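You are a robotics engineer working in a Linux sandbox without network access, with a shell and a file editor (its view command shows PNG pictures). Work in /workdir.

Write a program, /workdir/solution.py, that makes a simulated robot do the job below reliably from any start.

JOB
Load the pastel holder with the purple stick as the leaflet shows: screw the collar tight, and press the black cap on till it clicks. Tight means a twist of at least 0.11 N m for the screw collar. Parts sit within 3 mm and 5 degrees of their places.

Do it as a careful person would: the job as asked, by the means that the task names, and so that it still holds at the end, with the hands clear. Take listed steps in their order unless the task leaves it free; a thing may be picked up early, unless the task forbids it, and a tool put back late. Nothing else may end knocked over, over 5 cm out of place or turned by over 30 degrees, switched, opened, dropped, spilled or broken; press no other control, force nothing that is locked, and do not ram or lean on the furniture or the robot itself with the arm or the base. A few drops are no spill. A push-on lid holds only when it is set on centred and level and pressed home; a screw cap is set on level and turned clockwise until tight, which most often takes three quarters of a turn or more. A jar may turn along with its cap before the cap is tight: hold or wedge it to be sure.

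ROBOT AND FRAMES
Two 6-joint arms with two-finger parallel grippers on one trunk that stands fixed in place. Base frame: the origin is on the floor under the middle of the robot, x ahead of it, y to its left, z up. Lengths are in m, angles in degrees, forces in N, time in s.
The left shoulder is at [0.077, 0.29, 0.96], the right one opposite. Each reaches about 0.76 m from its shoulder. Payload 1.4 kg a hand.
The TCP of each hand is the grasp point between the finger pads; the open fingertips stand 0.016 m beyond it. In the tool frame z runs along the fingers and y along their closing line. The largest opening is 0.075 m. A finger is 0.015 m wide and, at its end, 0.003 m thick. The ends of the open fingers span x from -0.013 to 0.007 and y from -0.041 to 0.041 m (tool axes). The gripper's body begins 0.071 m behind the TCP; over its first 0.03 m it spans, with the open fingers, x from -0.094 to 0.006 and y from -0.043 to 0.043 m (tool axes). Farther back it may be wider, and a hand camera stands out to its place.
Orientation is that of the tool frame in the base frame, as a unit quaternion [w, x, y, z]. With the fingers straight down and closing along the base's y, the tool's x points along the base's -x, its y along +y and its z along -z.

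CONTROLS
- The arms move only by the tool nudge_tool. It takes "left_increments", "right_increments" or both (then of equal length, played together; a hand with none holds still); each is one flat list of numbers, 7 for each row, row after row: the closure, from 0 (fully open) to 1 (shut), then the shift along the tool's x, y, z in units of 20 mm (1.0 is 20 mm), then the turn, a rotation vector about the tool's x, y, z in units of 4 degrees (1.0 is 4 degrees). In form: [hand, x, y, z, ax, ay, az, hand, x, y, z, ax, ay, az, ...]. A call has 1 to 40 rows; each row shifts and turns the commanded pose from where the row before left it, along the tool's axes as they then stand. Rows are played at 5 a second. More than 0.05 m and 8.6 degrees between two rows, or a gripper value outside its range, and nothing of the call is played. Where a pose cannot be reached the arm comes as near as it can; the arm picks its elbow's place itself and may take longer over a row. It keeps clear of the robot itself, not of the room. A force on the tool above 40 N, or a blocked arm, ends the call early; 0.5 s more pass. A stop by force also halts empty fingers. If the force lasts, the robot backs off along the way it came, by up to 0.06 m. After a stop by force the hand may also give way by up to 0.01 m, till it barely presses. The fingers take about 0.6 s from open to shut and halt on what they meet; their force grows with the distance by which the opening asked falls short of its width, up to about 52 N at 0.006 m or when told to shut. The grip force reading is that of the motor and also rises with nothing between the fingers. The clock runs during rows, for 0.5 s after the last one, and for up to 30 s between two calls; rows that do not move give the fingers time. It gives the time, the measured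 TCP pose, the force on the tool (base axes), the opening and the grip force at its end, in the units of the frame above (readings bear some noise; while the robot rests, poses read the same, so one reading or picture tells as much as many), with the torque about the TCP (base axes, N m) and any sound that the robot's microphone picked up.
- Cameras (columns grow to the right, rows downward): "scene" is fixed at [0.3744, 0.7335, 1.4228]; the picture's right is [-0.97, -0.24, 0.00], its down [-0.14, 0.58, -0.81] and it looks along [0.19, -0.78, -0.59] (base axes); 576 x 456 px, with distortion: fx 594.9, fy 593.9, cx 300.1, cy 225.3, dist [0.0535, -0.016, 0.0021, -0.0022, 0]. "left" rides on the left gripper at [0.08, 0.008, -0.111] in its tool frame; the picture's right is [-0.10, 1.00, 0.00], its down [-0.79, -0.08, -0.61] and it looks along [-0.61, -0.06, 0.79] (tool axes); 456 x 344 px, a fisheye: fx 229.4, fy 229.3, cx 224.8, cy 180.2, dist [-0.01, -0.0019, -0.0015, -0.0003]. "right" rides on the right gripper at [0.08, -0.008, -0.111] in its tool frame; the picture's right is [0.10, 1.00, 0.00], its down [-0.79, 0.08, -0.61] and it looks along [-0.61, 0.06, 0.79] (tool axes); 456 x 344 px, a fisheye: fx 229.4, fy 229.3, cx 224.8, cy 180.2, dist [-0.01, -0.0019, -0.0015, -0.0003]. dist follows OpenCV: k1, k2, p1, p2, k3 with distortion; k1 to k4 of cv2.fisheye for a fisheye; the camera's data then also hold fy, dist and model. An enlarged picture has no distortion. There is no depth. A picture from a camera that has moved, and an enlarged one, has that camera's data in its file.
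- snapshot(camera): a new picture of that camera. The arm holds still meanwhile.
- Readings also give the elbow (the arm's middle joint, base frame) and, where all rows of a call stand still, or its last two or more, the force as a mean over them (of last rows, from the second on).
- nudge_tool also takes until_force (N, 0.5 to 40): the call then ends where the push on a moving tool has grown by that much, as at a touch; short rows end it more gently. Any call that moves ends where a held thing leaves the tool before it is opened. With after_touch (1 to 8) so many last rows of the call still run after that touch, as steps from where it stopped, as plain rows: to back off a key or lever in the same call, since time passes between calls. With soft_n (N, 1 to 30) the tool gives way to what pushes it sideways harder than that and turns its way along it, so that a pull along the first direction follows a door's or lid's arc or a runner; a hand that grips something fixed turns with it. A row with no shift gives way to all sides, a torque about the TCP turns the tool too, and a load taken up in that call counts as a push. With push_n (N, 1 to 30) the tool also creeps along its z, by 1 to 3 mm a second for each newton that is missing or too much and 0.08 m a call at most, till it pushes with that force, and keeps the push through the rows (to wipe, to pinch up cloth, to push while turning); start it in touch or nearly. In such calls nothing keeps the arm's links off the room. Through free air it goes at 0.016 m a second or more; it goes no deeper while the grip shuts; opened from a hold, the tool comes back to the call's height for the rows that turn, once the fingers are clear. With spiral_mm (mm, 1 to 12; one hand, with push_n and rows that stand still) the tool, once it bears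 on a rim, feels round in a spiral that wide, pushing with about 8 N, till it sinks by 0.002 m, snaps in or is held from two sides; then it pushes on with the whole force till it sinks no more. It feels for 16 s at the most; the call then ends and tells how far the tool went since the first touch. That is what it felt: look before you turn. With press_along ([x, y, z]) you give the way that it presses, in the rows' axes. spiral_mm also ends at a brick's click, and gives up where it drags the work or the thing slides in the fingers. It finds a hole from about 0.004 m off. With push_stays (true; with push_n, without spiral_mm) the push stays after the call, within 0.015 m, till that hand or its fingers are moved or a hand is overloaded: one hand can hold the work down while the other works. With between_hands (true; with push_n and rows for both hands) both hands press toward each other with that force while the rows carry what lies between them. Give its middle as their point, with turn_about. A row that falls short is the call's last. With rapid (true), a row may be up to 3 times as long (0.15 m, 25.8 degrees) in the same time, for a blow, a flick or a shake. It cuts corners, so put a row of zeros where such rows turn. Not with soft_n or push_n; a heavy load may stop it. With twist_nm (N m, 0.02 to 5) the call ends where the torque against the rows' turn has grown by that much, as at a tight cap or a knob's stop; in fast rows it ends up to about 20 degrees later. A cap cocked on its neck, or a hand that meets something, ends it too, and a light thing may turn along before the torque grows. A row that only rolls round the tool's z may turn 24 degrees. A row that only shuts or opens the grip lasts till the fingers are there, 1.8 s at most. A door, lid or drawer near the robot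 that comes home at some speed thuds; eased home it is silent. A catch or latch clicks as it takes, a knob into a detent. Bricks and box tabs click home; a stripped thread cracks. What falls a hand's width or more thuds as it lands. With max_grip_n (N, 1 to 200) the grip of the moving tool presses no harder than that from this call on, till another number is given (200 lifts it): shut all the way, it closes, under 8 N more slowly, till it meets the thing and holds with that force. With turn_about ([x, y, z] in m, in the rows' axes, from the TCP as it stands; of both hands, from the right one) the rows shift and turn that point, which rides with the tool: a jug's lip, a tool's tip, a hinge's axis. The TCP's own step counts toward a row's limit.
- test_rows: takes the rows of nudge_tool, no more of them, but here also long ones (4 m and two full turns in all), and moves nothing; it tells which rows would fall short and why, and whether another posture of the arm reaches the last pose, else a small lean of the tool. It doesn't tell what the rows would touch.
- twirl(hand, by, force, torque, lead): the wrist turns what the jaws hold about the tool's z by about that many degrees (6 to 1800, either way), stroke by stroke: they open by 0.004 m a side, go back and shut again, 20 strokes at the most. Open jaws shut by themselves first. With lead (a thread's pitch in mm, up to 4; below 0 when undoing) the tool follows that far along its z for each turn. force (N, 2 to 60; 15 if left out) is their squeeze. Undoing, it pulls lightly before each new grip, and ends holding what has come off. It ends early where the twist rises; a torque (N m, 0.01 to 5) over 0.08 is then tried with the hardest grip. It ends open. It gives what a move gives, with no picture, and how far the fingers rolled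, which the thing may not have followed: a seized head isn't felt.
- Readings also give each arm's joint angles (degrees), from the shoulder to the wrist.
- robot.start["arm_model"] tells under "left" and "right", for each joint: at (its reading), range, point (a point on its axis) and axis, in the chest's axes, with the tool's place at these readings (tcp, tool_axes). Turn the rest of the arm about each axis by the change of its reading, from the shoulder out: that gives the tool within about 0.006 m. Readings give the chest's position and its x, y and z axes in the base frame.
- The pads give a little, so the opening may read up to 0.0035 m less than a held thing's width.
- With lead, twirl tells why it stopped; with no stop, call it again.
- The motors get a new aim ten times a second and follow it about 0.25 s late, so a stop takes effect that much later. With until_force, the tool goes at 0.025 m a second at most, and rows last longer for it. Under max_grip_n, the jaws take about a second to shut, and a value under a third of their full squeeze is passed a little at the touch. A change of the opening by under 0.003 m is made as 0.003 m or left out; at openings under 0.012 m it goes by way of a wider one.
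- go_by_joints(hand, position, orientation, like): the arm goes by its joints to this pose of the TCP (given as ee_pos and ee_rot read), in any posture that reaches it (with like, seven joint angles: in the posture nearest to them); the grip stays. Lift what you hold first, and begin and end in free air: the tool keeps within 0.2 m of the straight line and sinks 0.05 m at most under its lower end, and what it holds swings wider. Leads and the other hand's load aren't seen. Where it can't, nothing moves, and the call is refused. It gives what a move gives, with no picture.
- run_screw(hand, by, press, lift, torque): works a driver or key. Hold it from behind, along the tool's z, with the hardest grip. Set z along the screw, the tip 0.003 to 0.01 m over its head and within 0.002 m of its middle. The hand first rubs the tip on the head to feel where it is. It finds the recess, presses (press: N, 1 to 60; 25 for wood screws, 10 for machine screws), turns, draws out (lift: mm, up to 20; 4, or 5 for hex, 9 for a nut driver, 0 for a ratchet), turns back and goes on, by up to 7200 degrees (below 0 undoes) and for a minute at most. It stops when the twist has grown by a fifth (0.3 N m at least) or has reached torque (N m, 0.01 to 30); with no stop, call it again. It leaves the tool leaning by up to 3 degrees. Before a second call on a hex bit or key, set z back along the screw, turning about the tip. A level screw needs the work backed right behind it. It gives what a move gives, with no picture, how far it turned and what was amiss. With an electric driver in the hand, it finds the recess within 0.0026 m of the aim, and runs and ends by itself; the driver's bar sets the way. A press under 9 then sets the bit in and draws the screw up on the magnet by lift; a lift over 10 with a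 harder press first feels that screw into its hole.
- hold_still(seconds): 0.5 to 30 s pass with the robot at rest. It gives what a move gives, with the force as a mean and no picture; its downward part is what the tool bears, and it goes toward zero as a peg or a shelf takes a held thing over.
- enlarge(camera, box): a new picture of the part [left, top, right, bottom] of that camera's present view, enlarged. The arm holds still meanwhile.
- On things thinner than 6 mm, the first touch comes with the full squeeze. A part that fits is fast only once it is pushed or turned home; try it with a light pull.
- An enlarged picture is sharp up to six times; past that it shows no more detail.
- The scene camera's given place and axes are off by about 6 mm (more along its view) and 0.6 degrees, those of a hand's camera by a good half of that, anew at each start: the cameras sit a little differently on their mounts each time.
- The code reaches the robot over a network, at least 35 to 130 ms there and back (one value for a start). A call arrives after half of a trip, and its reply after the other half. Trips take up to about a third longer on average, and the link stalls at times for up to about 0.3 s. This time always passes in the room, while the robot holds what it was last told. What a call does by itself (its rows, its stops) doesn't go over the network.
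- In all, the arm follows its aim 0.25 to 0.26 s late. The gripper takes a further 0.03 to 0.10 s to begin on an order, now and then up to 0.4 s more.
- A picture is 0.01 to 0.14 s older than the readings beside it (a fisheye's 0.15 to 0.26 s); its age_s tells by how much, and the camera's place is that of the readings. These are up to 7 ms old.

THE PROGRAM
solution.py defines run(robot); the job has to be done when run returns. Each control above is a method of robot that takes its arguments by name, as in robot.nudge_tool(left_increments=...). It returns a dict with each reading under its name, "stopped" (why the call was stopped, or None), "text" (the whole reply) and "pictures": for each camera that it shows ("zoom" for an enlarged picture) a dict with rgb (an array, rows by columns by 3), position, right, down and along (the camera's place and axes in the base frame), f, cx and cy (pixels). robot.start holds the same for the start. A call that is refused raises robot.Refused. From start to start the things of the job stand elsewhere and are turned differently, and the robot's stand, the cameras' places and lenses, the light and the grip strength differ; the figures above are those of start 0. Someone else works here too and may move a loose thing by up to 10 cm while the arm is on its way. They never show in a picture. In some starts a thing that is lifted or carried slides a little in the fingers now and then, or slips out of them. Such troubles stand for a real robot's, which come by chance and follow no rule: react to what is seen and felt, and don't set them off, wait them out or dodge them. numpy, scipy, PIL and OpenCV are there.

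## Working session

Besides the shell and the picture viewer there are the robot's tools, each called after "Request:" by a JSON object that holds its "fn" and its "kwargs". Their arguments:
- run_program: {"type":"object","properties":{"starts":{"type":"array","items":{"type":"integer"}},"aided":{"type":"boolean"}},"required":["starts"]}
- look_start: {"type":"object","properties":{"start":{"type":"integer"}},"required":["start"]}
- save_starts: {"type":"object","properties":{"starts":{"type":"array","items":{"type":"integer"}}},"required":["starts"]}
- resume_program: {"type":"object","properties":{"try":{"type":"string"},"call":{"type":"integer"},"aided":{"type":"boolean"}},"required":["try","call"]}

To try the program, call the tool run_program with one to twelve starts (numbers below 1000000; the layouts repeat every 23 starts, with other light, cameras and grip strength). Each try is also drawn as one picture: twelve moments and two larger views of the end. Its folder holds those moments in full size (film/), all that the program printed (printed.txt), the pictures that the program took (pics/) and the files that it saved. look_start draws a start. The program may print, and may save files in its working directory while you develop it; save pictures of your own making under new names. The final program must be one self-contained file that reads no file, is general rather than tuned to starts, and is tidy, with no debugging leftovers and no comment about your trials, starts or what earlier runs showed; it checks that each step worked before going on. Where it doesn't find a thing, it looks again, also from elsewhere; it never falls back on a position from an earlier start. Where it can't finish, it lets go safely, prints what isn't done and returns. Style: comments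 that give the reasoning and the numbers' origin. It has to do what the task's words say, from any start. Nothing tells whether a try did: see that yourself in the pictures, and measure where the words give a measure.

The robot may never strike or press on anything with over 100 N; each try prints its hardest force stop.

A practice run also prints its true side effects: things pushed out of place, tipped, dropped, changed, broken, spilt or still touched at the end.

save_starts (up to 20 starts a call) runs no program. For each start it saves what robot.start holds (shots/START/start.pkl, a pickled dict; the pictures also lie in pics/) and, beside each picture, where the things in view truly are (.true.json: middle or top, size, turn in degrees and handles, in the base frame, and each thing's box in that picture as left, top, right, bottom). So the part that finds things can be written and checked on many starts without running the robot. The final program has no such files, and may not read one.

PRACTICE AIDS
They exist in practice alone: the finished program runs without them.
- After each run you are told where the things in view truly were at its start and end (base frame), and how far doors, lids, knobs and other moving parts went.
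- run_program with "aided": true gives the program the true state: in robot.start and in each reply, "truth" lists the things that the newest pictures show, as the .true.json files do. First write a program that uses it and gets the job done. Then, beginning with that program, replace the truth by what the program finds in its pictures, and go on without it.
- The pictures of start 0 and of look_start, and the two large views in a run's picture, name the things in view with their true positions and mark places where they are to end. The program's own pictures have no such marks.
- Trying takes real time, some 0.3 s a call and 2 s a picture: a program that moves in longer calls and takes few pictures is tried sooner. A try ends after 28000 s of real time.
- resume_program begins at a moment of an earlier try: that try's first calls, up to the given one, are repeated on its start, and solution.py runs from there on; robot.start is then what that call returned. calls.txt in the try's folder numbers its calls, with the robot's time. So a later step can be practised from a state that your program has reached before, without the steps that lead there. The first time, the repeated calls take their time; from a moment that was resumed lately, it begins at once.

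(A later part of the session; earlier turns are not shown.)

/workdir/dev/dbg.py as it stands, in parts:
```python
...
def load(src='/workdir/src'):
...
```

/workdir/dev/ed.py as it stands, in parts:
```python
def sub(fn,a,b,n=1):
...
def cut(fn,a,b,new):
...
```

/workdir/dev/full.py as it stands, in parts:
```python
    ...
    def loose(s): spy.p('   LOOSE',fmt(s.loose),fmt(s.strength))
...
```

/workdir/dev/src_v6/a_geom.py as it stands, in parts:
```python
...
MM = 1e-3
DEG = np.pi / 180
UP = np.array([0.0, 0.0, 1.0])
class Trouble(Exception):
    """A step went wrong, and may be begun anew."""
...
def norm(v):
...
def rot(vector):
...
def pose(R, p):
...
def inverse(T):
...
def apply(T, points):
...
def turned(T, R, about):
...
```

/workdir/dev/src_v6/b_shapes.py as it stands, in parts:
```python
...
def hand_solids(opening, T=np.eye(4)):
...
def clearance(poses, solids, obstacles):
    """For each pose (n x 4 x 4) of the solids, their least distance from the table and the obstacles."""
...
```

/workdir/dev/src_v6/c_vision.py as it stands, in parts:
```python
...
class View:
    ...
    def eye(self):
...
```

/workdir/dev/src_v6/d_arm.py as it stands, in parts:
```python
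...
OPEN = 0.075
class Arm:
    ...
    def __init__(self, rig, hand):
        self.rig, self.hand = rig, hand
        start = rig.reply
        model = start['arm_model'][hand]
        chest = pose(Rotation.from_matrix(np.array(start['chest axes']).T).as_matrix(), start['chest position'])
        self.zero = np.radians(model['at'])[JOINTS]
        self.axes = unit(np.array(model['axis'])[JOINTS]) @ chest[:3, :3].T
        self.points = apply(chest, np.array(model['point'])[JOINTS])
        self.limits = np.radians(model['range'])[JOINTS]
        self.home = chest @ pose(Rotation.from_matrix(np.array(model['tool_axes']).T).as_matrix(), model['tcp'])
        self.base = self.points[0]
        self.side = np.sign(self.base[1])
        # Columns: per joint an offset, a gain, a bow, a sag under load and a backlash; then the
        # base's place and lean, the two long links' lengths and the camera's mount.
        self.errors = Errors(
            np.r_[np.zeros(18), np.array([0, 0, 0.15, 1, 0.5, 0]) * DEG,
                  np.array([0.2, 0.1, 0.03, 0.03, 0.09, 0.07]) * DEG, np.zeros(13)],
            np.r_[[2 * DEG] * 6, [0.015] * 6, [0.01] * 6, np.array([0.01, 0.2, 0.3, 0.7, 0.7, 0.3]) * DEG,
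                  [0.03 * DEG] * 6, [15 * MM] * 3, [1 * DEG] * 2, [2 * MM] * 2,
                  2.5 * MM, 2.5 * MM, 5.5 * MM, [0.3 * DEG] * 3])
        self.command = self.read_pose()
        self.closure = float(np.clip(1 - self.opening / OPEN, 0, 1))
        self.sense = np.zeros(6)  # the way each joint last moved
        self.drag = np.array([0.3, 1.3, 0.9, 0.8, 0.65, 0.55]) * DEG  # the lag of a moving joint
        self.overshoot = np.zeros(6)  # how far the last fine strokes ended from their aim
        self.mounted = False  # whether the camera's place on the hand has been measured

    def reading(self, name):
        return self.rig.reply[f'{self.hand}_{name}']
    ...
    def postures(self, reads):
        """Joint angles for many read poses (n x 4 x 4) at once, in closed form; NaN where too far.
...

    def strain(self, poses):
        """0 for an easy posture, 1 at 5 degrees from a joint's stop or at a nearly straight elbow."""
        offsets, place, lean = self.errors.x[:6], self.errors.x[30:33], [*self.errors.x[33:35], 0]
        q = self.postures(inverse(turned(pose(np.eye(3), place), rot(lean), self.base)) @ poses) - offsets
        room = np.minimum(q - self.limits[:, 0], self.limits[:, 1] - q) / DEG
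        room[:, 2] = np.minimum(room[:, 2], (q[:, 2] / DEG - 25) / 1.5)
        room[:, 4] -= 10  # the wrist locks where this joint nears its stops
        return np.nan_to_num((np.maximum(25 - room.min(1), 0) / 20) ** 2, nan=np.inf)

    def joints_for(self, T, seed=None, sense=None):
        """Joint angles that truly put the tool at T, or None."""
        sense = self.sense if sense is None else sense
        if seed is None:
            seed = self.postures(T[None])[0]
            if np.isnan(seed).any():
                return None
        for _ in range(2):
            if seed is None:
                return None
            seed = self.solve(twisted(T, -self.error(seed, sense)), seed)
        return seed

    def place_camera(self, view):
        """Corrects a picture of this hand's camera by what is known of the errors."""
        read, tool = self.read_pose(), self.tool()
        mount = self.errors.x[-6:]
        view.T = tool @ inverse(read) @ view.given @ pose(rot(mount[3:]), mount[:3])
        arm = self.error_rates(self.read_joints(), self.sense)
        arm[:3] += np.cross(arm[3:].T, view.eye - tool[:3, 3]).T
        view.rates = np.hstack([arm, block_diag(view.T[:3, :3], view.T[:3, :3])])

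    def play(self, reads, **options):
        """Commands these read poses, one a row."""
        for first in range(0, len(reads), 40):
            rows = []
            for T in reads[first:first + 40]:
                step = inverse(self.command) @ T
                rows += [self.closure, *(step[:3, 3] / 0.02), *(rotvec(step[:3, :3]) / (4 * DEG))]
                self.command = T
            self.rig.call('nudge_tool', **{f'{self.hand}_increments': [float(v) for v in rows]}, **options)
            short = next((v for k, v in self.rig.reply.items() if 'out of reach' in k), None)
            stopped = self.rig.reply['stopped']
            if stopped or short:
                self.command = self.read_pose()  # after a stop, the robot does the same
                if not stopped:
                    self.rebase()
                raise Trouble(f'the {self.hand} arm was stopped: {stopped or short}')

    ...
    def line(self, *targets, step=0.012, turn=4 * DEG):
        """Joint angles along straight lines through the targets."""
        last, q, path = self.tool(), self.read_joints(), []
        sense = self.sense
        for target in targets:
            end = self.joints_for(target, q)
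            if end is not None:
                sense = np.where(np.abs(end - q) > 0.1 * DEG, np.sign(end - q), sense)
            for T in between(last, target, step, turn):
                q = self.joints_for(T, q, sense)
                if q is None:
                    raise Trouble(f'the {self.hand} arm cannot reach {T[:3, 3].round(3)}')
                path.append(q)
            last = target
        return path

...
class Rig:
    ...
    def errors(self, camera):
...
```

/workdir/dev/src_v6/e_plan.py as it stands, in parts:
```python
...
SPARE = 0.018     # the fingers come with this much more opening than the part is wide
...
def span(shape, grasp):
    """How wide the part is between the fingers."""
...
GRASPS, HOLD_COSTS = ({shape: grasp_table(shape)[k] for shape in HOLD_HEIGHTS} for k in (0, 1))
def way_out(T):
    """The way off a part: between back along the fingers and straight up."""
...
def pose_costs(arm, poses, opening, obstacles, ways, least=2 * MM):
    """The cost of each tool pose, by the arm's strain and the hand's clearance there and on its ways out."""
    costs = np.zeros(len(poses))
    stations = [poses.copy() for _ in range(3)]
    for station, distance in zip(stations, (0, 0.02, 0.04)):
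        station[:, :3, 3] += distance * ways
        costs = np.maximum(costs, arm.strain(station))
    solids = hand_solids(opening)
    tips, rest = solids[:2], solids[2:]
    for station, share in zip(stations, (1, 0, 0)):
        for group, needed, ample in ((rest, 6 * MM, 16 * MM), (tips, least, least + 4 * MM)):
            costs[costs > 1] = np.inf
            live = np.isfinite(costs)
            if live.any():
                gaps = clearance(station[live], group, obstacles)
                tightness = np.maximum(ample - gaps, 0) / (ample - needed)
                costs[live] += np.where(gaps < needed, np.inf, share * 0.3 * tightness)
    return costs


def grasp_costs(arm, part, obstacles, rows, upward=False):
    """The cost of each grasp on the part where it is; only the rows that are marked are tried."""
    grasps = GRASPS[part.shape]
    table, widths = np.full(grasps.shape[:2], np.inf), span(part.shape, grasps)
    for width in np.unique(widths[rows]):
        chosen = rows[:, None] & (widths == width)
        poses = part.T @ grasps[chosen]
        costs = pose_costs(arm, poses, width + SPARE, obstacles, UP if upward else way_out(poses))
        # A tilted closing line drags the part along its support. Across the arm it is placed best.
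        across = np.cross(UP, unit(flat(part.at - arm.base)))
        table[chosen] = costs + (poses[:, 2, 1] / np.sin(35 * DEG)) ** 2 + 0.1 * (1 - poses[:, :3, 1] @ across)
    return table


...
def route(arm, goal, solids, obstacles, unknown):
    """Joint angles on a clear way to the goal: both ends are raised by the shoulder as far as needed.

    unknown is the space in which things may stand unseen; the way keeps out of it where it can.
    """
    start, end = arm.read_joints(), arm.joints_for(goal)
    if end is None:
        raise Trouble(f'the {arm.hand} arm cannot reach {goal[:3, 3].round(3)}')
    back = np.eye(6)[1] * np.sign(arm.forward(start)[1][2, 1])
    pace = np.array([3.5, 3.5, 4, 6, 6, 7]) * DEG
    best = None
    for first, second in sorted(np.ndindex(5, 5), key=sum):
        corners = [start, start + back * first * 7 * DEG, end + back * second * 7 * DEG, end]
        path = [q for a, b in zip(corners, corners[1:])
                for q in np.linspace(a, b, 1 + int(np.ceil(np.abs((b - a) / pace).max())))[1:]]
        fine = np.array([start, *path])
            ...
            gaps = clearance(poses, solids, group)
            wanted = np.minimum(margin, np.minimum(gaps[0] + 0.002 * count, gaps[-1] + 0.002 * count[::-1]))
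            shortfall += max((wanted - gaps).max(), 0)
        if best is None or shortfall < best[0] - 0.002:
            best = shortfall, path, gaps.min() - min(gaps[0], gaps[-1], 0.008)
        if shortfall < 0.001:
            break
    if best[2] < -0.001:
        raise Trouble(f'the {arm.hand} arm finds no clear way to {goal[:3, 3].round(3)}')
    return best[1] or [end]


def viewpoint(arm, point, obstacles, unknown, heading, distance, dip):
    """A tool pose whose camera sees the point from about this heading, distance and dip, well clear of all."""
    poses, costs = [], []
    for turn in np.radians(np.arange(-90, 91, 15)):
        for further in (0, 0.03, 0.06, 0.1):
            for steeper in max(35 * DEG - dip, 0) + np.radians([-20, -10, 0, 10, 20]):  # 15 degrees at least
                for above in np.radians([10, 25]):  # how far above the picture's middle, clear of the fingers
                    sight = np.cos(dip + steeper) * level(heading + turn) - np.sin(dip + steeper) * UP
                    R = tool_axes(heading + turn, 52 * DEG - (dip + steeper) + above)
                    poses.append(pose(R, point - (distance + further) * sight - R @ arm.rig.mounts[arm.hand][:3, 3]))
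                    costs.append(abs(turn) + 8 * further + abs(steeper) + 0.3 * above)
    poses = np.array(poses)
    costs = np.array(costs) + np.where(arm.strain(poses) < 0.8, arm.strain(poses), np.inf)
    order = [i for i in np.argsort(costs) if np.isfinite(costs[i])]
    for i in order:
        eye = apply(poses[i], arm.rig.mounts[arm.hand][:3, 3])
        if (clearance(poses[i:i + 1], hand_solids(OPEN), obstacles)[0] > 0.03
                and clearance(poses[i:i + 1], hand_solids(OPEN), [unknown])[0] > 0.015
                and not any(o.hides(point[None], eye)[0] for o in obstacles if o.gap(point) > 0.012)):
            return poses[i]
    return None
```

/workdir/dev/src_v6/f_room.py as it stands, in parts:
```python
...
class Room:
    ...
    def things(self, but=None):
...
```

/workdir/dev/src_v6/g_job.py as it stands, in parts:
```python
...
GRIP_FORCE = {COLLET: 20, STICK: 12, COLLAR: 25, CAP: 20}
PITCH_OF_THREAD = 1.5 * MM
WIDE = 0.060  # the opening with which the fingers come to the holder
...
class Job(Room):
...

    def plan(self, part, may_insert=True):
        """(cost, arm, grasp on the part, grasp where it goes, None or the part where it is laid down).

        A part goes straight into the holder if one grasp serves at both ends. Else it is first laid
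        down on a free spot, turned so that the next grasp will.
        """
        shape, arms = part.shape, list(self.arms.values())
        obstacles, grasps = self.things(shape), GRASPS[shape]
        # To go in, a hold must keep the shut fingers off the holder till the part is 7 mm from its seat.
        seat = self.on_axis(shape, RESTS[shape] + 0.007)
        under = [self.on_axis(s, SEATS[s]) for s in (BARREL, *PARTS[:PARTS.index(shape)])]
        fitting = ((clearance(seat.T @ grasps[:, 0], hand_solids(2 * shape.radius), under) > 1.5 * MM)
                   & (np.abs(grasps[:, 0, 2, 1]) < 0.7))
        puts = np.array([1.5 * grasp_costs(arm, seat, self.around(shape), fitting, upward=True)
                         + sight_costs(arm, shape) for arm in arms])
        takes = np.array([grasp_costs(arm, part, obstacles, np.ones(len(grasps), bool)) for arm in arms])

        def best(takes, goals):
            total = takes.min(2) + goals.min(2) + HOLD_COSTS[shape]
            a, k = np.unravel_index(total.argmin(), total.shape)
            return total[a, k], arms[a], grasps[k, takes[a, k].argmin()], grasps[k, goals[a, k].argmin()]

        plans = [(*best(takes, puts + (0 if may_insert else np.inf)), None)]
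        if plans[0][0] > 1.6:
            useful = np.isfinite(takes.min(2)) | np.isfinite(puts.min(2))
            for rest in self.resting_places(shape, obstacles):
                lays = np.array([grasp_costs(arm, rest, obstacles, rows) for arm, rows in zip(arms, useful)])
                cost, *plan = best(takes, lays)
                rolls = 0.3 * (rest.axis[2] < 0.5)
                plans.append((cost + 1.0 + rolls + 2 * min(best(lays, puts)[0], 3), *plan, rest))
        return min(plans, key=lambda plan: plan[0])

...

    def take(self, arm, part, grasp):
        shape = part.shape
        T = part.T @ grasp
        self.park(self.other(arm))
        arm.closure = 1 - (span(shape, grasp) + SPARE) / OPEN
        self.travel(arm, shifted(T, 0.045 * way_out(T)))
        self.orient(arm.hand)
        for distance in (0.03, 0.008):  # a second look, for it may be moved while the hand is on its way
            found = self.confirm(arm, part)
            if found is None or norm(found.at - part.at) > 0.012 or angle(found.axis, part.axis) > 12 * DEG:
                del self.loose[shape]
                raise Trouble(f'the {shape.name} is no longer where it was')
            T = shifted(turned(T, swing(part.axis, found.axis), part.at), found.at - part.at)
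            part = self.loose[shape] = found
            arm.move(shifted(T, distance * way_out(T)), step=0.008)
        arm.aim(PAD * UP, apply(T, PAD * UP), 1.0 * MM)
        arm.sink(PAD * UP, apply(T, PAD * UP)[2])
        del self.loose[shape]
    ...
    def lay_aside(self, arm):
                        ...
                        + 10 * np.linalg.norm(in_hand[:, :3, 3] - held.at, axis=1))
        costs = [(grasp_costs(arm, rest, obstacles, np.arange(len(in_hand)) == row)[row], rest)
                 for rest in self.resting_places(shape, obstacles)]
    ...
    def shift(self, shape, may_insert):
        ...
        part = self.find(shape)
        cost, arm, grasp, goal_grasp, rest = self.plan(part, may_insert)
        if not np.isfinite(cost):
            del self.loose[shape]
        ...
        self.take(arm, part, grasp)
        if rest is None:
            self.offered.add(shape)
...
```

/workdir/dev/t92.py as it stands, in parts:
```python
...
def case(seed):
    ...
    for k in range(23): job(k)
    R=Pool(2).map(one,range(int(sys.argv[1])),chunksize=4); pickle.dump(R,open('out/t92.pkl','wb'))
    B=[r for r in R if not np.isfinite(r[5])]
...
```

```bash
cd /workdir/dev && cat > e200.py <<'EOF'
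from ed import *
# 1: one rough inverse for planning and for moving
cut('src/d_arm.py',"    def strain(self, poses):","        room = np.minimum(q - self.limits",'''    def rough_joints(self, poses):
        """Joint angles for many true poses, allowing for the largest errors: the base's and the joints' offsets."""
        offsets, place, lean = self.errors.x[:6], self.errors.x[30:33], [*self.errors.x[33:35], 0]
        return self.postures(inverse(turned(pose(np.eye(3), place), rot(lean), self.base)) @ poses) - offsets

    def strain(self, poses):
        """0 for an easy posture, 1 at 5 degrees from a joint's stop or at a nearly straight elbow."""
        q = self.rough_joints(poses)
''')
sub('src/d_arm.py',"            seed = self.postures(T[None])[0]\n","            seed = self.rough_joints(T[None])[0]\n")
sub('src/e_plan.py',"(0, 0.02, 0.04)):","(0, 0.02, 0.045)):")
# 2: shun what failed
sub('src/d_arm.py',"        self.mounted = False  # whether the camera's place on the hand has been measured\n",
"        self.mounted = False  # whether the camera's place on the hand has been measured\n        self.failures = []  # the tool poses at which something went wrong\n")
sub('src/d_arm.py',"    def place_camera(self, view):",'''    def failure(self, T, what):
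        """The trouble to be raised; the pose is noted, so that the next plan is another one."""
        self.failures.append(T)
        return Trouble(f'the {self.hand} arm {what}, at {T[:3, 3].round(3)}')

    def failures_near(self, poses):
        """For each pose, how often something went wrong within 60 mm and 10 degrees of it."""
        return sum((np.linalg.norm(poses[:, :3, 3] - T[:3, 3], axis=1) < 0.06)
                   & ((poses[:, :3, :3] * T[:3, :3]).sum((1, 2)) > 1 + 2 * np.cos(10 * DEG)) for T in self.failures)

    def place_camera(self, view):''')
sub('src/d_arm.py',"raise Trouble(f'the {self.hand} arm was stopped: {stopped or short}')","raise self.failure(T, f'was stopped ({stopped or short})')")
sub('src/d_arm.py',"raise Trouble(f'the {self.hand} arm cannot reach {T[:3, 3].round(3)}')","raise self.failure(T, 'is out of reach')")
sub('src/e_plan.py',"raise Trouble(f'the {arm.hand} arm cannot reach {goal[:3, 3].round(3)}')","raise arm.failure(goal, 'is out of reach')")
sub('src/e_plan.py',"raise Trouble(f'the {arm.hand} arm finds no clear way to {goal[:3, 3].round(3)}')","raise arm.failure(goal, 'finds no clear way')")
sub('src/e_plan.py',"np.inf, share * 0.3 * tightness)\n    return costs\n","np.inf, share * 0.3 * tightness)\n    return costs + arm.failures_near(stations[1])\n")
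sub('src/e_plan.py',"np.where(arm.strain(poses) < 0.8, arm.strain(poses), np.inf)","np.where(arm.strain(poses) < 0.8, arm.strain(poses), np.inf) + arm.failures_near(poses)")
EOF
python3 e200.py && cat dbg.py t40.py && grep -n "least" ../src/*.py && cat sol_full.py && wc -l full.py && cat full.py | head -150
```

```text
"""dev harness: concatenates src/*.py, logs calls, checkpoints"""
import glob,pickle,sys,time,os,numpy as np,cv2,copy,types,traceback
def load(src='/workdir/src'):
    m=types.ModuleType('sol'); sys.modules['sol']=m
    code=''.join(open(f).read()+'\n\n' for f in sorted(glob.glob(src+'/*.py')))
    fn='/tmp/sol_cat_%d.py'%os.getuid(); open(fn,'w').write(code)
    exec(compile(code,fn,'exec'),m.__dict__); return m
S=load(); globals().update({k:v for k,v in S.__dict__.items() if not k.startswith('__')})
np.set_printoptions(precision=1,suppress=True,linewidth=220)
SHAPES=['BARREL','COLLET','STICK','COLLAR','CAP','BOARD','BLOCK','RACK','LEAFLET','FINGER_TIP','FINGER_ROOT','LINK','TRUNK']
NAMES={BARREL:'holder barrel',COLLET:'collet',STICK:'purple pastel stick',COLLAR:'screw collar',CAP:'holder cap'}
class PK(pickle.Pickler):
    def persistent_id(s,o):
        if isinstance(o,(Convex,Turned)):
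            for n in SHAPES:
                if o is getattr(S,n): return n
            for i,h in enumerate(S.HAND):
                if o is h: return i
        if isinstance(o,Spy): return 'spy'
class UP_(pickle.Unpickler):
    def persistent_load(s,n): return None if n=='spy' else S.HAND[n] if isinstance(n,int) else getattr(S,n.replace('FOREARM','LINK'))
Thing.berth=0.0
def dump(o,fn):
    with open(fn,'wb') as f: PK(f).dump(o)
def undump(fn): return UP_(open(fn,'rb')).load()
class Spy:
    def __init__(s,robot,n=0):
        s.r=robot; s.start=robot.start; s.Refused=robot.Refused; s.n=n; s.f=open('log.txt','w'); s.truth={}; s.take(robot.start); s.quiet=False; s.k=0; s.t0=time.time()
    def take(s,r):
        for t in r.get('truth') or []: s.truth[t['name']]=t
    def p(s,*a): print(*a,file=s.f); s.f.flush()
    def __getattr__(s,name):
        def f(**kw):
            r=getattr(s.r,name)(**kw); s.n+=1; s.take(r)
            if 't' in r and (not s.quiet or r['stopped']):
                hs=[h for h in('left','right') if h+'_increments' in kw or kw.get('hand')==h] or ['left','right']
                ex={k:v for k,v in r.items() if not k.startswith(('left_','right_','chest','left joints','right joints','stop')) and k not in('text','t','pictures','truth')}
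                for h in hs: s.p('   #%d t%.0f %s%s'%(s.n,r['t'],h[0],'' if name=='nudge_tool' else ' '+name),np.array(r[h+'_ee_pos'])*1e3,'F',np.array(r.get(h+'_mean force',r[h+'_contact_force'])),'M',r[h+'_ft_torque'],'op %.0f/%.0f'%(r[h+'_opening']*1e3,r[h+'_grasp_force']),('STOP '+r['stopped']) if r['stopped'] else '',ex or '')
            return r
        return f
    def show(s,*names):
        s.p('   TRUE',*['%s %s y%d t%d |'%(n.split()[-1],np.array(t['centre'])*1e3,t.get('yaw',0),t.get('tilt',0)) for n,t in s.truth.items() if 'centre' in t and any(k in n for k in names)])
def draw(view,things,scale=1,others=(),color=(0,0,255)):
    im=cv2.resize(np.clip(view.rgb[...,::-1],0,255).astype(np.uint8),None,fx=scale,fy=scale,interpolation=cv2.INTER_CUBIC)
    for t in things:
        P,_=shown_edges(view,t,(*things,*others))
        for u in view.project(P): cv2.circle(im,tuple(int(round(a*4)) for a in (u+.5)*scale-.5),3,color,-1,cv2.LINE_AA,2)
    return im
def wire(view,things,im=None,color=(0,255,255),scale=1):
    if im is None: im=cv2.resize(np.clip(view.rgb[...,::-1],0,255).astype(np.uint8),None,fx=scale,fy=scale,interpolation=cv2.INTER_CUBIC)
    for t in things:
        if not hasattr(t.shape,'corners'): continue
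        C=t.shape.corners; on=np.abs(C@t.shape.planes[:,:3].T+t.shape.planes[:,3])<2e-5
        for i in range(len(C)):
            for j in range(i):
                if (on[i]&on[j]).sum()>=2:
                    u=(view.project(apply(t.T,np.linspace(C[i],C[j],8)))+.5)*scale-.5
                    if np.abs(u).max()<5000: cv2.polylines(im,[np.round(u*4).astype(np.int32)],False,color,1,cv2.LINE_AA,2)
    return im
def gam(im,g=0.55): return (255*(im/255.)**g).astype(np.uint8)
def last(): return sorted(glob.glob('/workdir/runs/*'))[-1]
def true_thing(t,shape):
    ax=np.cos(t['tilt']*DEG)*UP+np.sin(t['tilt']*DEG)*level(t['yaw']*DEG)
    return standing(shape,np.array(t['centre']),ax)
def slim(view):
    v=copy.copy(view); v.rgb=np.clip(np.round(v.rgb),0,255).astype(np.uint8); v.smooth=None; v.__dict__.pop('cache',None); return v
def fat(v):
    v.rgb=v.rgb.astype(np.float32); v.smooth=cv2.GaussianBlur(v.rgb,(0,0),0.7 if v.model else 1.0); return v
def fmt(x):
    if isinstance(x,Thing): return '%s%s%s'%(x.shape.name.split()[-1],x.at*1e3,x.axis*100)
    if isinstance(x,Turned): return x.name
    if isinstance(x,Arm): return x.hand
    if isinstance(x,(float,np.floating)): return '%.4f'%x
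    if isinstance(x,np.ndarray): return ('T%s z%s x%s'%(x[:3,3]*1e3,x[:3,2]*100,x[:3,0]*100)) if x.shape==(4,4) else str(x*1e3) if x.size<8 else 'arr'
    if isinstance(x,(list,tuple)): return '('+', '.join(fmt(y) for y in x)+')'
    if isinstance(x,dict): return fmt(list(x.values()))
    if isinstance(x,View): return 'view'
    return str(x)
def trace(spy,cls,names,after=None):
    for n in names:
        if not hasattr(cls,n): continue
        def mk(n,f):
            def g(self,*a,**k):
                if cls is S.Job: spy.p('>',n,*[fmt(x) for x in a],'#%d'%spy.n)
                t=time.process_time(); r=f(self,*a,**k); spy.p('<' if cls is S.Job else '  <',n,fmt(r),'cpu %.1f'%(time.process_time()-t))
                if after and n in after: after[n](self)
                return r
            g.__name__=n
            return g
        setattr(cls,n,mk(n,getattr(cls,n)))
def hook_fits(spy,save=True):
    f=S.fit_things
    def g(views,things,cov,reach,others=(),**kw):
        big=len(things)>1
        if big and save: spy.k+=1; dump(([slim(v) for v in views],things,cov,reach,others,dict(spy.truth)),'fit%03d.pkl'%spy.k)
        r=f(views,things,cov,reach,others,**kw)
        if big:
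            if save: cv2.imwrite('fit%03d.jpg'%spy.k,np.hstack([cv2.resize(draw(v,things),(560,560)) for v in views]))
            spy.p('  FIT',spy.k,r*100)
            for t in things:
                u=spy.truth.get(NAMES[t.shape]); spy.p('       ',fmt(t),*(['true',np.array(u['centre'])*1e3,u['tilt']] if u else []))
        return r
    S.fit_things=g
def ck(j,name,**extra):
    spy=j.rig.robot; dump((spy.n,j,extra),'ck_%s.pkl'%name); spy.p('CHECKPOINT',name,'call',spy.n)
def unck(robot,fn):
    n,j,extra=undump('/workdir/runs/'+fn); spy=Spy(robot,n) if robot else None; j.rig.robot=spy
    return spy,j
from sv import *
from t20 import R
POSES=undump('/workdir/dev/poses.pkl')
def job(k):
    fn='/tmp/job%d.pkl'%k
    if not os.path.exists(fn):
        b,w,z,at,tr=survey(k); from t28 import fixtures
        V=list(w.values()); dump((b,find_border(V,b,fixtures(b),paper,.09,.3)[1],find_border(V,b,fixtures(b),mat,-.3,-.115)[1],at),fn)
    b,L,E,at=undump(fn); from t20 import truth
    c=truth(k)['loading board']['centre']; D=pose(np.eye(3),[c[0],c[1],BOARD_Z])@inverse(b)
    j=Job(R(k)); j.rig.board=D@b; j.leaflet=D@L; j.edge=D@E; tr=truth(k)
    for s in PARTS:
        axis=UP if s is STICK or tr[NAMES[s]]['tilt']==0 else POSES[k,s.name].moved(D).axis*(-1 if (k,s)==(8,COLLET) else 1)
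        if tr[NAMES[s]]['tilt']==90: axis=unit(flat(axis))
        j.loose[s]=standing(s,np.array(tr[NAMES[s]]['centre']),axis)
        if tr[NAMES[s]]['tilt'] in (0,90): j.loose[s]=resting(s,j.loose[s].at,axis,j.floors(j.loose[s].at,0)[0])
    return j
def lean(g):
    i=inverse(g); return ('END' if abs(g[2,1])>.7 else '%+.0f h%.0f d%.0f'%(np.degrees(np.arctan2(-g[2,0],-g[2,2])),apply(g,np.array([0,0,-(g[:2,3]@g[:2,2])/max(g[:2,2]@g[:2,2],1e-9)]))[2]*1e3,-(g[:2,3]@g[:2,2])/max(g[:2,2]@g[:2,2],1e-9)*1e3))
def sim(j,k):
    out=['%2d: '%k]
    def step(shape,may):
        t=time.time(); cost,arm,g1,g2,rest=j.plan(j.loose[shape],may)
        out[0]+='%s %.1f %s%s%s (%.0fs) '%(shape.name[-6:],cost,arm.hand[0],lean(g1),(' RELAY'+str((rest.axis*10).round().astype(int))) if rest else '',time.time()-t)
        if rest is None or not np.isfinite(cost): return False
        j.loose[shape]=rest; return True
    j.shift=lambda s,m: (step(s,m),out.__setitem__(0,out[0]+'EARLY| '))
    j.make_room()
    for shape in PARTS:
        for n in range(3):
            if not step(shape,True): break
        del j.loose[shape]; j.seated[shape]=SEATS[shape]; out[0]+='| '
    print(out[0],flush=True)
if __name__=='__main__':
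  for k in map(int,sys.argv[1:]): sim(job(k),k)
../src/b_shapes.py:170:    """For each pose (n x 4 x 4) of the solids, their least distance from the table and the obstacles."""
../src/e_plan.py:44:def pose_costs(arm, poses, opening, obstacles, ways, least=2 * MM):
../src/e_plan.py:54:        for group, needed, ample in ((rest, 6 * MM, 16 * MM), (tips, least, least + 4 * MM)):
../src/e_plan.py:130:            for steeper in max(35 * DEG - dip, 0) + np.radians([-20, -10, 0, 10, 20]):  # 15 degrees at least
../src/g_job.py:308:        It is tipped sideways, where the joints' friction swallows least of the push. With 4 N to
import sys; sys.path.insert(0,'/workdir/dev')
from full import *
def run(robot): go(robot)
44 full.py
from dbg import *
def instrument(spy):
    S.print=lambda *a: (spy.p('PRINT',*a,*([traceback.format_exc()] if isinstance(a[0],(ValueError,IndexError)) else [])),print(*[str(x)[:110] for x in a]))
    def shown(s): spy.show('collet','purple','collar','cap','barrel','board')
    def loose(s): spy.p('   LOOSE',fmt(s.loose),fmt(s.strength))
    trace(spy,S.Job,['fit','plan','take','lay','insert','screw','tighten','sweep','press_cap','fasten','sits','seat_of','inspect','search','confirm','recover','gauge','lay_aside','make_room','track_board'],
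          {**{k:shown for k in('sits','seat_of','search','press_cap')},'inspect':loose})
    trace(spy,S.Arm,['sink','miss']); trace(spy,S.Rig,['board_shift'])
    lc=S.locate_camera
    def locate(view,edges,step,*a,**k):
        T0,C=view.T.copy(),view.cov; r=lc(view,edges,step,*a,**k); f=twist_between(T0,view.T)
        spy.p('  CAL',view.camera,step.__name__,r[1],r[2],'chi %.1f'%(f@np.linalg.solve(C,f)),f[:3]*1e3,f[3:]/DEG); return r
    S.locate_camera=locate
    pass; hook_fits(spy)
    rec=S.recognise
    def recognise(views,shapes,point,reach,floors,others):
        spy.k+=1; dump(([slim(v) for v in views],shapes,point,reach,floors,others,dict(spy.truth)),'rec%03d.pkl'%spy.k)
        r=rec(views,shapes,point,reach,floors,others); spy.p('  REC',spy.k,fmt(r))
        cv2.imwrite('rec%03d.jpg'%spy.k,np.hstack([cv2.resize(draw(v,[r[2]]),(560,560)) for v in views])); return r
    S.recognise=recognise
    uv=S.upright_vote
    def vote(views,part):
        r=uv(views,part); spy.p('  vote %.1f'%r); return r
    S.upright_vote=vote
    rf=S.Room.refit
    def refit(view,part):
        spy.k+=1; dump((slim(view),part,dict(spy.truth)),'ref%03d.pkl'%spy.k); r=rf(view,part); cv2.imwrite('ref%03d.jpg'%spy.k,draw(view,[r])); spy.p('  REFIT',spy.k,fmt(r),fmt(evidence([view],r))); return r
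    S.Room.refit=staticmethod(refit)
    per=S.Job.persist
    def persist(self,step,*a):
        ck(self,step.__name__+''.join('_'+x.name.split()[-1] for x in a)); return per(self,step,*a)
    S.Job.persist=persist
def go(robot):
    spy=Spy(robot); instrument(spy)
    try: S.run(spy)
    except Exception: spy.p(traceback.format_exc()); print(traceback.format_exc()[-300:])
    spy.p('END')
def resume(robot,fn,steps):
    spy,j=unck(robot,fn); instrument(spy); j.rig.reply=robot.start
    try:
        for n,*a in steps: j.persist(getattr(j,n),*a)
        j.recover()
    except Exception: spy.p(traceback.format_exc()); print(traceback.format_exc()[-300:])
    spy.p('END')
```

```bash
cd /workdir/dev && nproc && cat > t93.py <<'EOF'
# which relaxations make dropped parts graspable?
from t92 import *
def variants(seed):
    j,k,part=case(seed)
    for a in j.arms.values(): a.failures=[]
    obs=j.things(part.shape); G=GRASPS[part.shape]; P=(part.T@G).reshape(-1,4,4); W=span(part.shape,G).reshape(-1)
    end=np.abs(G.reshape(-1,4,4)[:,2,1])>.7
    out={}
    for name,raise_,tipneed,spare,skews in (('base',0,2,18,[0]),('floor',2,1,18,[0]),('floor+spare',2,1,10,[0]),('skew',2,1,18,[-20,20]),('skew40',2,1,18,[-40,40])):
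        res=[0,0]
        for arm in j.arms.values():
          for sk in skews:
            Q=turned(np.eye(4),rot(sk*DEG*UP),part.at)@P
            for w in np.unique(W):
                m=(W==w)&(np.abs(Q[:,2,1])<.5); X=Q[m]; e=end[m]
                op=min(w+spare*MM+abs(np.sin(sk*DEG))*15*MM,OPEN)
                sts=[]
                for d in (0,.02,.045):
                    Y=X.copy(); Y[:,:3,3]+=d*way_out(X)+raise_*MM*UP; sts.append(Y)
                ok=np.max([arm.strain(Y) for Y in sts],0)<1
                sol=hand_solids(op)
                for Y in sts:
                    for g,need in((sol[2:],6*MM),(sol[:2],tipneed*MM)):
                        if ok.any(): ok[ok]=clearance(Y[ok],g,obs)>=need
                res[0]+=int((ok&~e).sum()); res[1]+=int((ok&e).sum())
        out[name]=res
    return seed,k,part.shape.name,apply(inverse(j.rig.board),part.at)*1e3,part.axis,out
if __name__=='__main__':
    R0=pickle.load(open('out/t92.pkl','rb')); seeds=[r[0] for r in R0 if not r[5]<7]
    print(len(seeds),sum(np.isfinite(r[5]) and r[5]>=7 for r in R0),np.sort([r[5] for r in R0 if np.isfinite(r[5])])[::-1][:40])
    with Pool(2) as p:
        for r in p.imap(variants,seeds): print(r[0],r[1],r[2][-6:],r[3],r[4][:3],*[v for v in r[5].values()],flush=True)
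EOF
OMP_NUM_THREADS=1 timeout 560 python3 t93.py
```

```text
2
42 0 [5.5 5.1 5.1 4.9 4.8 4.6 4.6 4.5 4.5 4.4 4.4 4.2 4.1 4.1 4.  4.  3.9 3.8 3.7 3.7 3.7 3.6 3.6 3.5 3.5 3.5 3.1 3.1 3.  2.9 2.8 2.8 2.8 2.7 2.7 2.7 2.7 2.7 2.7 2.6]
2 19  stick [ 70.9 172.3   6.8] [-0.7 -0.7  0. ] [0, 0] [10, 0] [13, 0] [19, 0] [23, 0]
8 16  stick [61.3 90.8  7. ] [-0.1  1.   0. ] [0, 0] [13, 0] [19, 0] [29, 0] [26, 0]
11 3 collet [ 51.8 -56.9   9.8] [1.  0.2 0. ] [0, 0] [0, 1] [8, 1] [2, 2] [2, 1]
12 14  stick [-39.6  31.8   7. ] [1. 0. 0.] [0, 0] [6, 0] [8, 0] [28, 0] [36, 0]
18 20  stick [ 51.4 131.5   7. ] [-0.6  0.8  0. ] [0, 0] [0, 0] [4, 0] [2, 0] [1, 0]
19 13  stick [83.1 32.4  7. ] [ 0. -1.  0.] [0, 0] [8, 0] [8, 0] [2, 0] [0, 0]
20 20  stick [ 81.  124.8   7. ] [0.9 0.5 0. ] [0, 0] [2, 0] [2, 0] [5, 0] [5, 0]
22 17  stick [122.5 227.8  -1.1] [ 0.8 -0.6  0. ] [0, 0] [3, 0] [9, 0] [6, 0] [4, 0]
33 20  stick [52.3 92.5  7. ] [-0.8  0.6  0. ] [0, 0] [1, 0] [2, 0] [0, 0] [0, 0]
35 2  stick [101.9   3.2   6.9] [1.  0.2 0. ] [0, 0] [3, 0] [4, 0] [4, 0] [1, 0]
38 5  stick [71.6 72.3  6.8] [1.  0.3 0. ] [0, 0] [1, 0] [1, 0] [1, 0] [1, 0]
44 15 collet [ 27.  -53.    9.9] [0.9 0.4 0. ] [0, 0] [0, 1] [4, 3] [0, 7] [3, 2]
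49 0  stick [53.5 88.8  6.9] [ 0.9 -0.3  0. ] [0, 0] [1, 0] [2, 0] [1, 0] [1, 0]
58 11  stick [-36.5 -35.8   7. ] [0.6 0.8 0. ] [0, 0] [2, 0] [7, 0] [5, 0] [26, 0]
59 18 collar [ 90.  -30.7  17.1] [0.4 0.9 0. ] [0, 0] [0, 0] [0, 0] [0, 0] [0, 0]
60 4  stick [88.5 -1.4  7. ] [ 0. -1.  0.] [0, 0] [0, 0] [0, 0] [0, 0] [0, 0]
61 9  stick [-43.6  30.9   7. ] [-1.  -0.1  0. ] [0, 0] [2, 0] [4, 0] [25, 0] [38, 0]
67 18  stick [-64.7  85.5   6.9] [-1.   0.1  0. ] [0, 0] [19, 0] [17, 0] [33, 0] [49, 0]
68 11  stick [95.2 42.9  7. ] [0.4 0.9 0. ] [2, 0] [8, 0] [2, 0] [4, 0] [3, 0]
70 14  stick [-55.6  56.2   7. ] [-0.6  0.8  0. ] [0, 0] [14, 0] [22, 0] [34, 0] [59, 0]
71 21  stick [-1.7 74.4  6.9] [0.9 0.3 0. ] [0, 0] [0, 0] [0, 0] [0, 0] [0, 0]
73 18  stick [-55.8  89.1   6.8] [ 1.  -0.3  0. ] [0, 0] [13, 0] [18, 0] [20, 0] [18, 0]
82 16 cap [ 73.1 -38.6  13.6] [-0.8 -0.6  0. ] [0, 0] [0, 0] [0, 0] [0, 0] [6, 0]
90 15  stick [-57.9  96.1   7. ] [0.9 0.4 0. ] [0, 0] [39, 0] [48, 0] [52, 0] [67, 0]
91 16  stick [32.8 66.   7. ] [0.1 1.  0. ] [0, 0] [0, 0] [0, 0] [0, 0] [5, 0]
95 10 collar [97.4  0.8 16.8] [-1.  -0.2  0. ] [0, 0] [1, 0] [3, 1] [2, 0] [2, 0]
103 12  stick [-34.6 136.7   6.9] [0.2 1.  0. ] [0, 0] [0, 0] [10, 0] [0, 0] [9, 0]
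105 6 collar [99.2 -2.4 17. ] [0.1 1.  0. ] [0, 0] [0, 0] [0, 0] [0, 0] [0, 0]
130 16  stick [  3.9 101.4   7. ] [-1.  -0.1  0. ] [0, 0] [0, 0] [0, 0] [0, 0] [0, 0]
143 21  stick [50.  63.5  6.9] [-0.8  0.6  0. ] [0, 0] [0, 0] [0, 0] [0, 0] [0, 0]
150 12 collet [49.4 53.4  9.9] [ 0.4 -0.9  0. ] [0, 0] [0, 0] [1, 0] [7, 0] [2, 0]
151 16  stick [65.6 92.1  7. ] [-0.1  1.   0. ] [0, 0] [24, 0] [24, 0] [26, 0] [19, 0]
152 15 collet [ 31.4 -53.4   9.7] [ 0.7 -0.7  0. ] [0, 0] [7, 0] [10, 0] [16, 1] [42, 6]
155 2  stick [-41.2  13.    7. ] [0.1 1.  0. ] [0, 0] [14, 0] [23, 0] [42, 0] [31, 0]
157 0  stick [ 82.4 151.5   6.9] [0.1 1.  0. ] [0, 0] [0, 0] [0, 0] [0, 0] [0, 0]
161 22  stick [81.2 62.3  6.9] [0.9 0.4 0. ] [0, 0] [1, 0] [2, 0] [1, 0] [3, 0]
164 12 collet [102.4  15.2  10. ] [ 0.1 -1.   0. ] [5, 0] [8, 0] [17, 0] [2, 0] [4, 0]
165 13  stick [37.4 60.8  6.9] [0.6 0.8 0. ] [0, 0] [1, 0] [4, 0] [1, 0] [1, 0]
169 20  stick [86.5 87.1  6.9] [0.1 1.  0. ] [0, 0] [0, 0] [0, 0] [1, 0] [1, 0]
170 18 cap [ 61.6 -56.7  13.3] [1.  0.3 0. ] [0, 0] [0, 0] [5, 0] [8, 1] [8, 1]
183 22 cap [72.3 33.8 13.7] [ 0.5 -0.9  0. ] [0, 0] [0, 0] [0, 0] [0, 0] [3, 0]
187 13  stick [97.4 15.9  7. ] [-0.1 -1.   0. ] [0, 0] [5, 0] [7, 0] [1, 0] [2, 0]
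```

```bash
cd /workdir/dev && cat > e201.py <<'EOF'
from ed import *
cut('src/e_plan.py',"def pose_costs(","    solids = hand_solids(opening)\n",'''def opening_for(width, bold):
    return width + (SPARE / 2 if bold else SPARE)


def pose_costs(arm, poses, opening, obstacles, ways, bold=False):
    """The cost of each tool pose, by the arm's strain and the hand's clearance there and on its ways out.

    A bold pose leaves the fingertips half their usual room, and may be missed by 2 mm where they
    come down on the floor: the hand is lowered gently.
    """
    costs, least = np.zeros(len(poses)), (1 if bold else 2) * MM
    stations = [poses.copy() for _ in range(3)]
    for station, distance in zip(stations, (0, 0.02, 0.045)):
        station[:, :3, 3] += distance * ways + (2 * MM * UP if bold else 0)
        costs = np.maximum(costs, arm.strain(station))
''')
sub('src/e_plan.py',"(tips, least, least + 4 * MM)","(tips, least, 6 * MM)")
sub('src/e_plan.py',"def grasp_costs(arm, part, obstacles, rows, upward=False):","def grasp_costs(arm, part, obstacles, rows, bold=False, upward=False):")
sub('src/e_plan.py',"pose_costs(arm, poses, width + SPARE, obstacles, UP if upward else way_out(poses))","pose_costs(arm, poses, opening_for(width, bold), obstacles, UP if upward else way_out(poses), bold)")
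sub('src/g_job.py',"def plan(self, part, may_insert=True):","def plan(self, part, may_insert=True, bold=False):")
sub('src/g_job.py',"np.ones(len(grasps), bool)) for arm in arms])","np.ones(len(grasps), bool), bold) for arm in arms])")
sub('src/g_job.py',"grasp_costs(arm, rest, obstacles, rows) for arm, rows in","grasp_costs(arm, rest, obstacles, rows, bold) for arm, rows in")
sub('src/g_job.py',"    def take(self, arm, part, grasp):","    def take(self, arm, part, grasp, bold):")
sub('src/g_job.py',"arm.closure = 1 - (span(shape, grasp) + SPARE) / OPEN","arm.closure = 1 - opening_for(span(shape, grasp), bold) / OPEN")
sub('src/g_job.py',"np.arange(len(in_hand)) == row)[row], rest)","np.arange(len(in_hand)) == row, bold=True)[row], rest)")
cut('src/g_job.py',"        cost, arm, grasp, goal_grasp, rest = self.plan(part, may_insert)\n","        if rest is None:",'''        for bold in (False, True):
            cost, arm, grasp, goal_grasp, rest = self.plan(part, may_insert, bold)
            if cost < VAIN:
                break
        if not np.isfinite(cost):
            del self.loose[shape]
            raise Trouble(f'no hand can take the {shape.name} where it is')
        self.take(arm, part, grasp, bold)
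''')
sub('src/g_job.py',"plans.append((cost + 1.0 + rolls + 2 * min(best(lays, puts)[0], 3), *plan, rest))","plans.append((cost + 1.0 + rolls + min(2 * best(lays, puts)[0], VAIN), *plan, rest))")
sub('src/g_job.py',"PITCH_OF_THREAD =","VAIN = 7.0  # the cost of laying a part down so that it still cannot go in; useful plans cost less\nPITCH_OF_THREAD =")
EOF
python3 e201.py && cat > t94.py <<'EOF'
from t92 import *
def chain(seed):
    j,k,part=case(seed); out='%d L%d %s %s %s: '%(seed,k,part.shape.name[-6:],apply(inverse(j.rig.board),part.at)*1e3,part.axis)
    for n in range(3):
        for bold in (False,True):
            cost,arm,g1,g2,rest=j.plan(part,True,bold)
            if cost<VAIN: break
        out+='%s%.1f %s%s %s| '%('B' if bold else '',cost,arm.hand[0],lean(g1),'' if rest is None else (rest.axis*10).round())
        if rest is None or not np.isfinite(cost): break
        part=j.loose[part.shape]=rest
    return out
if __name__=='__main__':
    R0=pickle.load(open('out/t92.pkl','rb')); seeds=[r[0] for r in R0 if not r[5]<7 or 'stick' in r[2]]
    with Pool(2) as p:
        for r in p.imap(chain,seeds): print(r,flush=True)
EOF
OMP_NUM_THREADS=1 timeout 570 python3 t94.py
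```

```text
2 L19  stick [ 70.9 172.3   6.8] [-0.7 -0.7  0. ]: B2.1 l+90 h16 d12 | 
8 L16  stick [61.3 90.8  7. ] [-0.1  1.   0. ]: B1.2 l+75 h16 d12 | 
11 L3 collet [ 51.8 -56.9   9.8] [1.  0.2 0. ]: B3.4 r+128 h8 d12 [ 0. 10.  0.]| 0.8 r+75 h8 d12 | 
12 L14  stick [-39.6  31.8   7. ] [1. 0. 0.]: B4.0 l+128 h16 d12 [ -0. -10.   0.]| 1.0 l+75 h16 d12 | 
18 L20  stick [ 51.4 131.5   7. ] [-0.6  0.8  0. ]: B3.9 l-68 h16 d12 [ 0. 10.  0.]| 1.1 l+75 h16 d12 | 
19 L13  stick [83.1 32.4  7. ] [ 0. -1.  0.]: B4.4 l-112 h-16 d12 [ 0. 10.  0.]| 1.1 l+75 h16 d12 | 
20 L20  stick [ 81.  124.8   7. ] [0.9 0.5 0. ]: B4.5 l+128 h-16 d12 [ -0. -10.   0.]| 1.0 l+75 h16 d12 | 
22 L17  stick [122.5 227.8  -1.1] [ 0.8 -0.6  0. ]: B3.8 l+120 h16 d12 [ -0. -10.   0.]| 1.0 l+75 h16 d12 | 
24 L8  stick [-69.6  80.9   6.9] [-0.7 -0.7  0. ]: 1.4 l+90 h16 d12 | 
26 L19  stick [ 83.4 207.8   6.9] [-0.8 -0.6  0. ]: 5.5 l-82 h-16 d12 [ 0. 10.  0.]| 1.3 l+75 h16 d12 | 
33 L20  stick [52.3 92.5  7. ] [-0.8  0.6  0. ]: B4.1 l-68 h16 d12 [ 0. 10.  0.]| 1.1 l+75 h16 d12 | 
35 L2  stick [101.9   3.2   6.9] [1.  0.2 0. ]: B4.5 r+120 h16 d12 [ 0. 10.  0.]| 1.3 l+75 h16 d12 | 
38 L5  stick [71.6 72.3  6.8] [1.  0.3 0. ]: B3.9 l+112 h16 d12 [ -0. -10.   0.]| 1.0 l+75 h16 d12 | 
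44 L15 collet [ 27.  -53.    9.9] [0.9 0.4 0. ]: B3.3 rEND [ 0. 10.  0.]| 0.8 r+68 h8 d12 | 
48 L2  stick [-69.1 144.1   6.9] [-0.8  0.6  0. ]: 4.8 l-90 h16 d12 [ 0. 10.  0.]| 1.3 l+75 h16 d12 | 
49 L0  stick [53.5 88.8  6.9] [ 0.9 -0.3  0. ]: B4.2 l+128 h16 d12 [ -0. -10.   0.]| 1.1 l+75 h16 d12 | 
58 L11  stick [-36.5 -35.8   7. ] [0.6 0.8 0. ]: B4.4 r+120 h-16 d12 [ 0. 10.  0.]| 1.0 r+75 h16 d12 | 
59 L18 collar [ 90.  -30.7  17.1] [0.4 0.9 0. ]: Binf l-135 h-2 d8 | 
60 L4  stick [88.5 -1.4  7. ] [ 0. -1.  0.]: Binf l-135 h16 d8 | 
61 L9  stick [-43.6  30.9   7. ] [-1.  -0.1  0. ]: B3.8 l-68 h16 d12 [ 0. 10.  0.]| 1.1 l+75 h16 d12 | 
67 L18  stick [-64.7  85.5   6.9] [-1.   0.1  0. ]: B3.6 l-82 h16 d12 [ 0. 10.  0.]| 1.2 l+75 h16 d12 | 
68 L11  stick [95.2 42.9  7. ] [0.4 0.9 0. ]: B4.2 r+120 h16 d12 [ 0. 10.  0.]| 1.0 r+75 h16 d12 | 
70 L14  stick [-55.6  56.2   7. ] [-0.6  0.8  0. ]: B1.8 r+90 h16 d12 | 
71 L21  stick [-1.7 74.4  6.9] [0.9 0.3 0. ]: Binf l-135 h16 d8 | 
73 L18  stick [-55.8  89.1   6.8] [ 1.  -0.3  0. ]: B4.2 l+120 h16 d12 [ -0. -10.   0.]| 1.1 l+82 h16 d12 | 
78 L16  stick [ 55.3 151.8   6.9] [ 0.9 -0.3  0. ]: 2.7 l+90 h16 d12 | 
81 L1  stick [81.4 91.8  6.9] [1.  0.1 0. ]: 5.1 l+90 h-16 d12 [10.  0.  0.]| 1.1 r+82 h16 d12 | 
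82 L16 cap [ 73.1 -38.6  13.6] [-0.8 -0.6  0. ]: Binf l-135 h2 d8 | 
83 L17  stick [ 45.8 211.5   6.9] [-0.2  1.   0. ]: 0.4 l+60 h16 d8 | 
90 L15  stick [-57.9  96.1   7. ] [0.9 0.4 0. ]: B1.3 l+82 h16 d12 | 
91 L16  stick [32.8 66.   7. ] [0.1 1.  0. ]: Binf l-135 h16 d8 | 
95 L10 collar [97.4  0.8 16.8] [-1.  -0.2  0. ]: B3.0 lEND [ -0. -10.   0.]| 0.2 l+60 h-2 d8 | 
103 L12  stick [-34.6 136.7   6.9] [0.2 1.  0. ]: B4.2 l-90 h-16 d12 [ 0. 10.  0.]| 1.1 l+75 h16 d12 | 
105 L6 collar [99.2 -2.4 17. ] [0.1 1.  0. ]: Binf l-135 h-2 d8 | 
129 L12  stick [-75.1  19.4   7. ] [-0.9  0.5  0. ]: 1.4 r+82 h16 d12 | 
130 L16  stick [  3.9 101.4   7. ] [-1.  -0.1  0. ]: Binf l-135 h16 d8 | 
139 L10  stick [-63.1 147.    6.9] [-0.4  0.9  0. ]: 4.5 l-90 h16 d12 [ 0. 10.  0.]| 1.1 l+75 h16 d12 | 
143 L21  stick [50.  63.5  6.9] [-0.8  0.6  0. ]: Binf l-135 h16 d8 | 
150 L12 collet [49.4 53.4  9.9] [ 0.4 -0.9  0. ]: Binf l-135 h8 d8 | 
151 L16  stick [65.6 92.1  7. ] [-0.1  1.   0. ]: B1.0 l+60 h16 d12 | 
152 L15 collet [ 31.4 -53.4   9.7] [ 0.7 -0.7  0. ]: B1.3 r+82 h8 d12 | 
155 L2  stick [-41.2  13.    7. ] [0.1 1.  0. ]: B1.4 r+82 h16 d12 | 
157 L0  stick [ 82.4 151.5   6.9] [0.1 1.  0. ]: Binf l-135 h16 d8 | 
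161 L22  stick [81.2 62.3  6.9] [0.9 0.4 0. ]: B4.1 l+120 h16 d12 [ -0. -10.   0.]| 1.3 r+75 h16 d12 | 
164 L12 collet [102.4  15.2  10. ] [ 0.1 -1.   0. ]: B4.1 l+135 h-6 d12 [ 7. -7.  0.]| 1.0 r+75 h8 d12 | 
165 L13  stick [37.4 60.8  6.9] [0.6 0.8 0. ]: B1.3 l+82 h16 d12 | 
168 L8  stick [-77.3 117.    6.9] [-0.8  0.6  0. ]: 4.6 l-90 h16 d12 [ 0. 10.  0.]| 1.1 l+75 h16 d12 | 
169 L20  stick [86.5 87.1  6.9] [0.1 1.  0. ]: Binf l-135 h16 d8 | 
170 L18 cap [ 61.6 -56.7  13.3] [1.  0.3 0. ]: B3.0 r+120 h-12 d12 [ 0. 10.  0.]| 0.3 r+60 h2 d8 | 
177 L15  stick [-79.6  79.4   6.9] [0.4 0.9 0. ]: 1.5 l+90 h16 d12 | 
183 L22 cap [72.3 33.8 13.7] [ 0.5 -0.9  0. ]: Binf l-135 h2 d8 | 
187 L13  stick [97.4 15.9  7. ] [-0.1 -1.   0. ]: B4.6 l-112 h16 d12 [ 0. 10.  0.]| 1.1 l+75 h16 d12 | 
189 L9  stick [-70.   72.7   6.9] [1.  0.1 0. ]: 5.1 l+90 h-16 d12 [ -0. -10.   0.]| 1.0 l+75 h16 d12 | 
```

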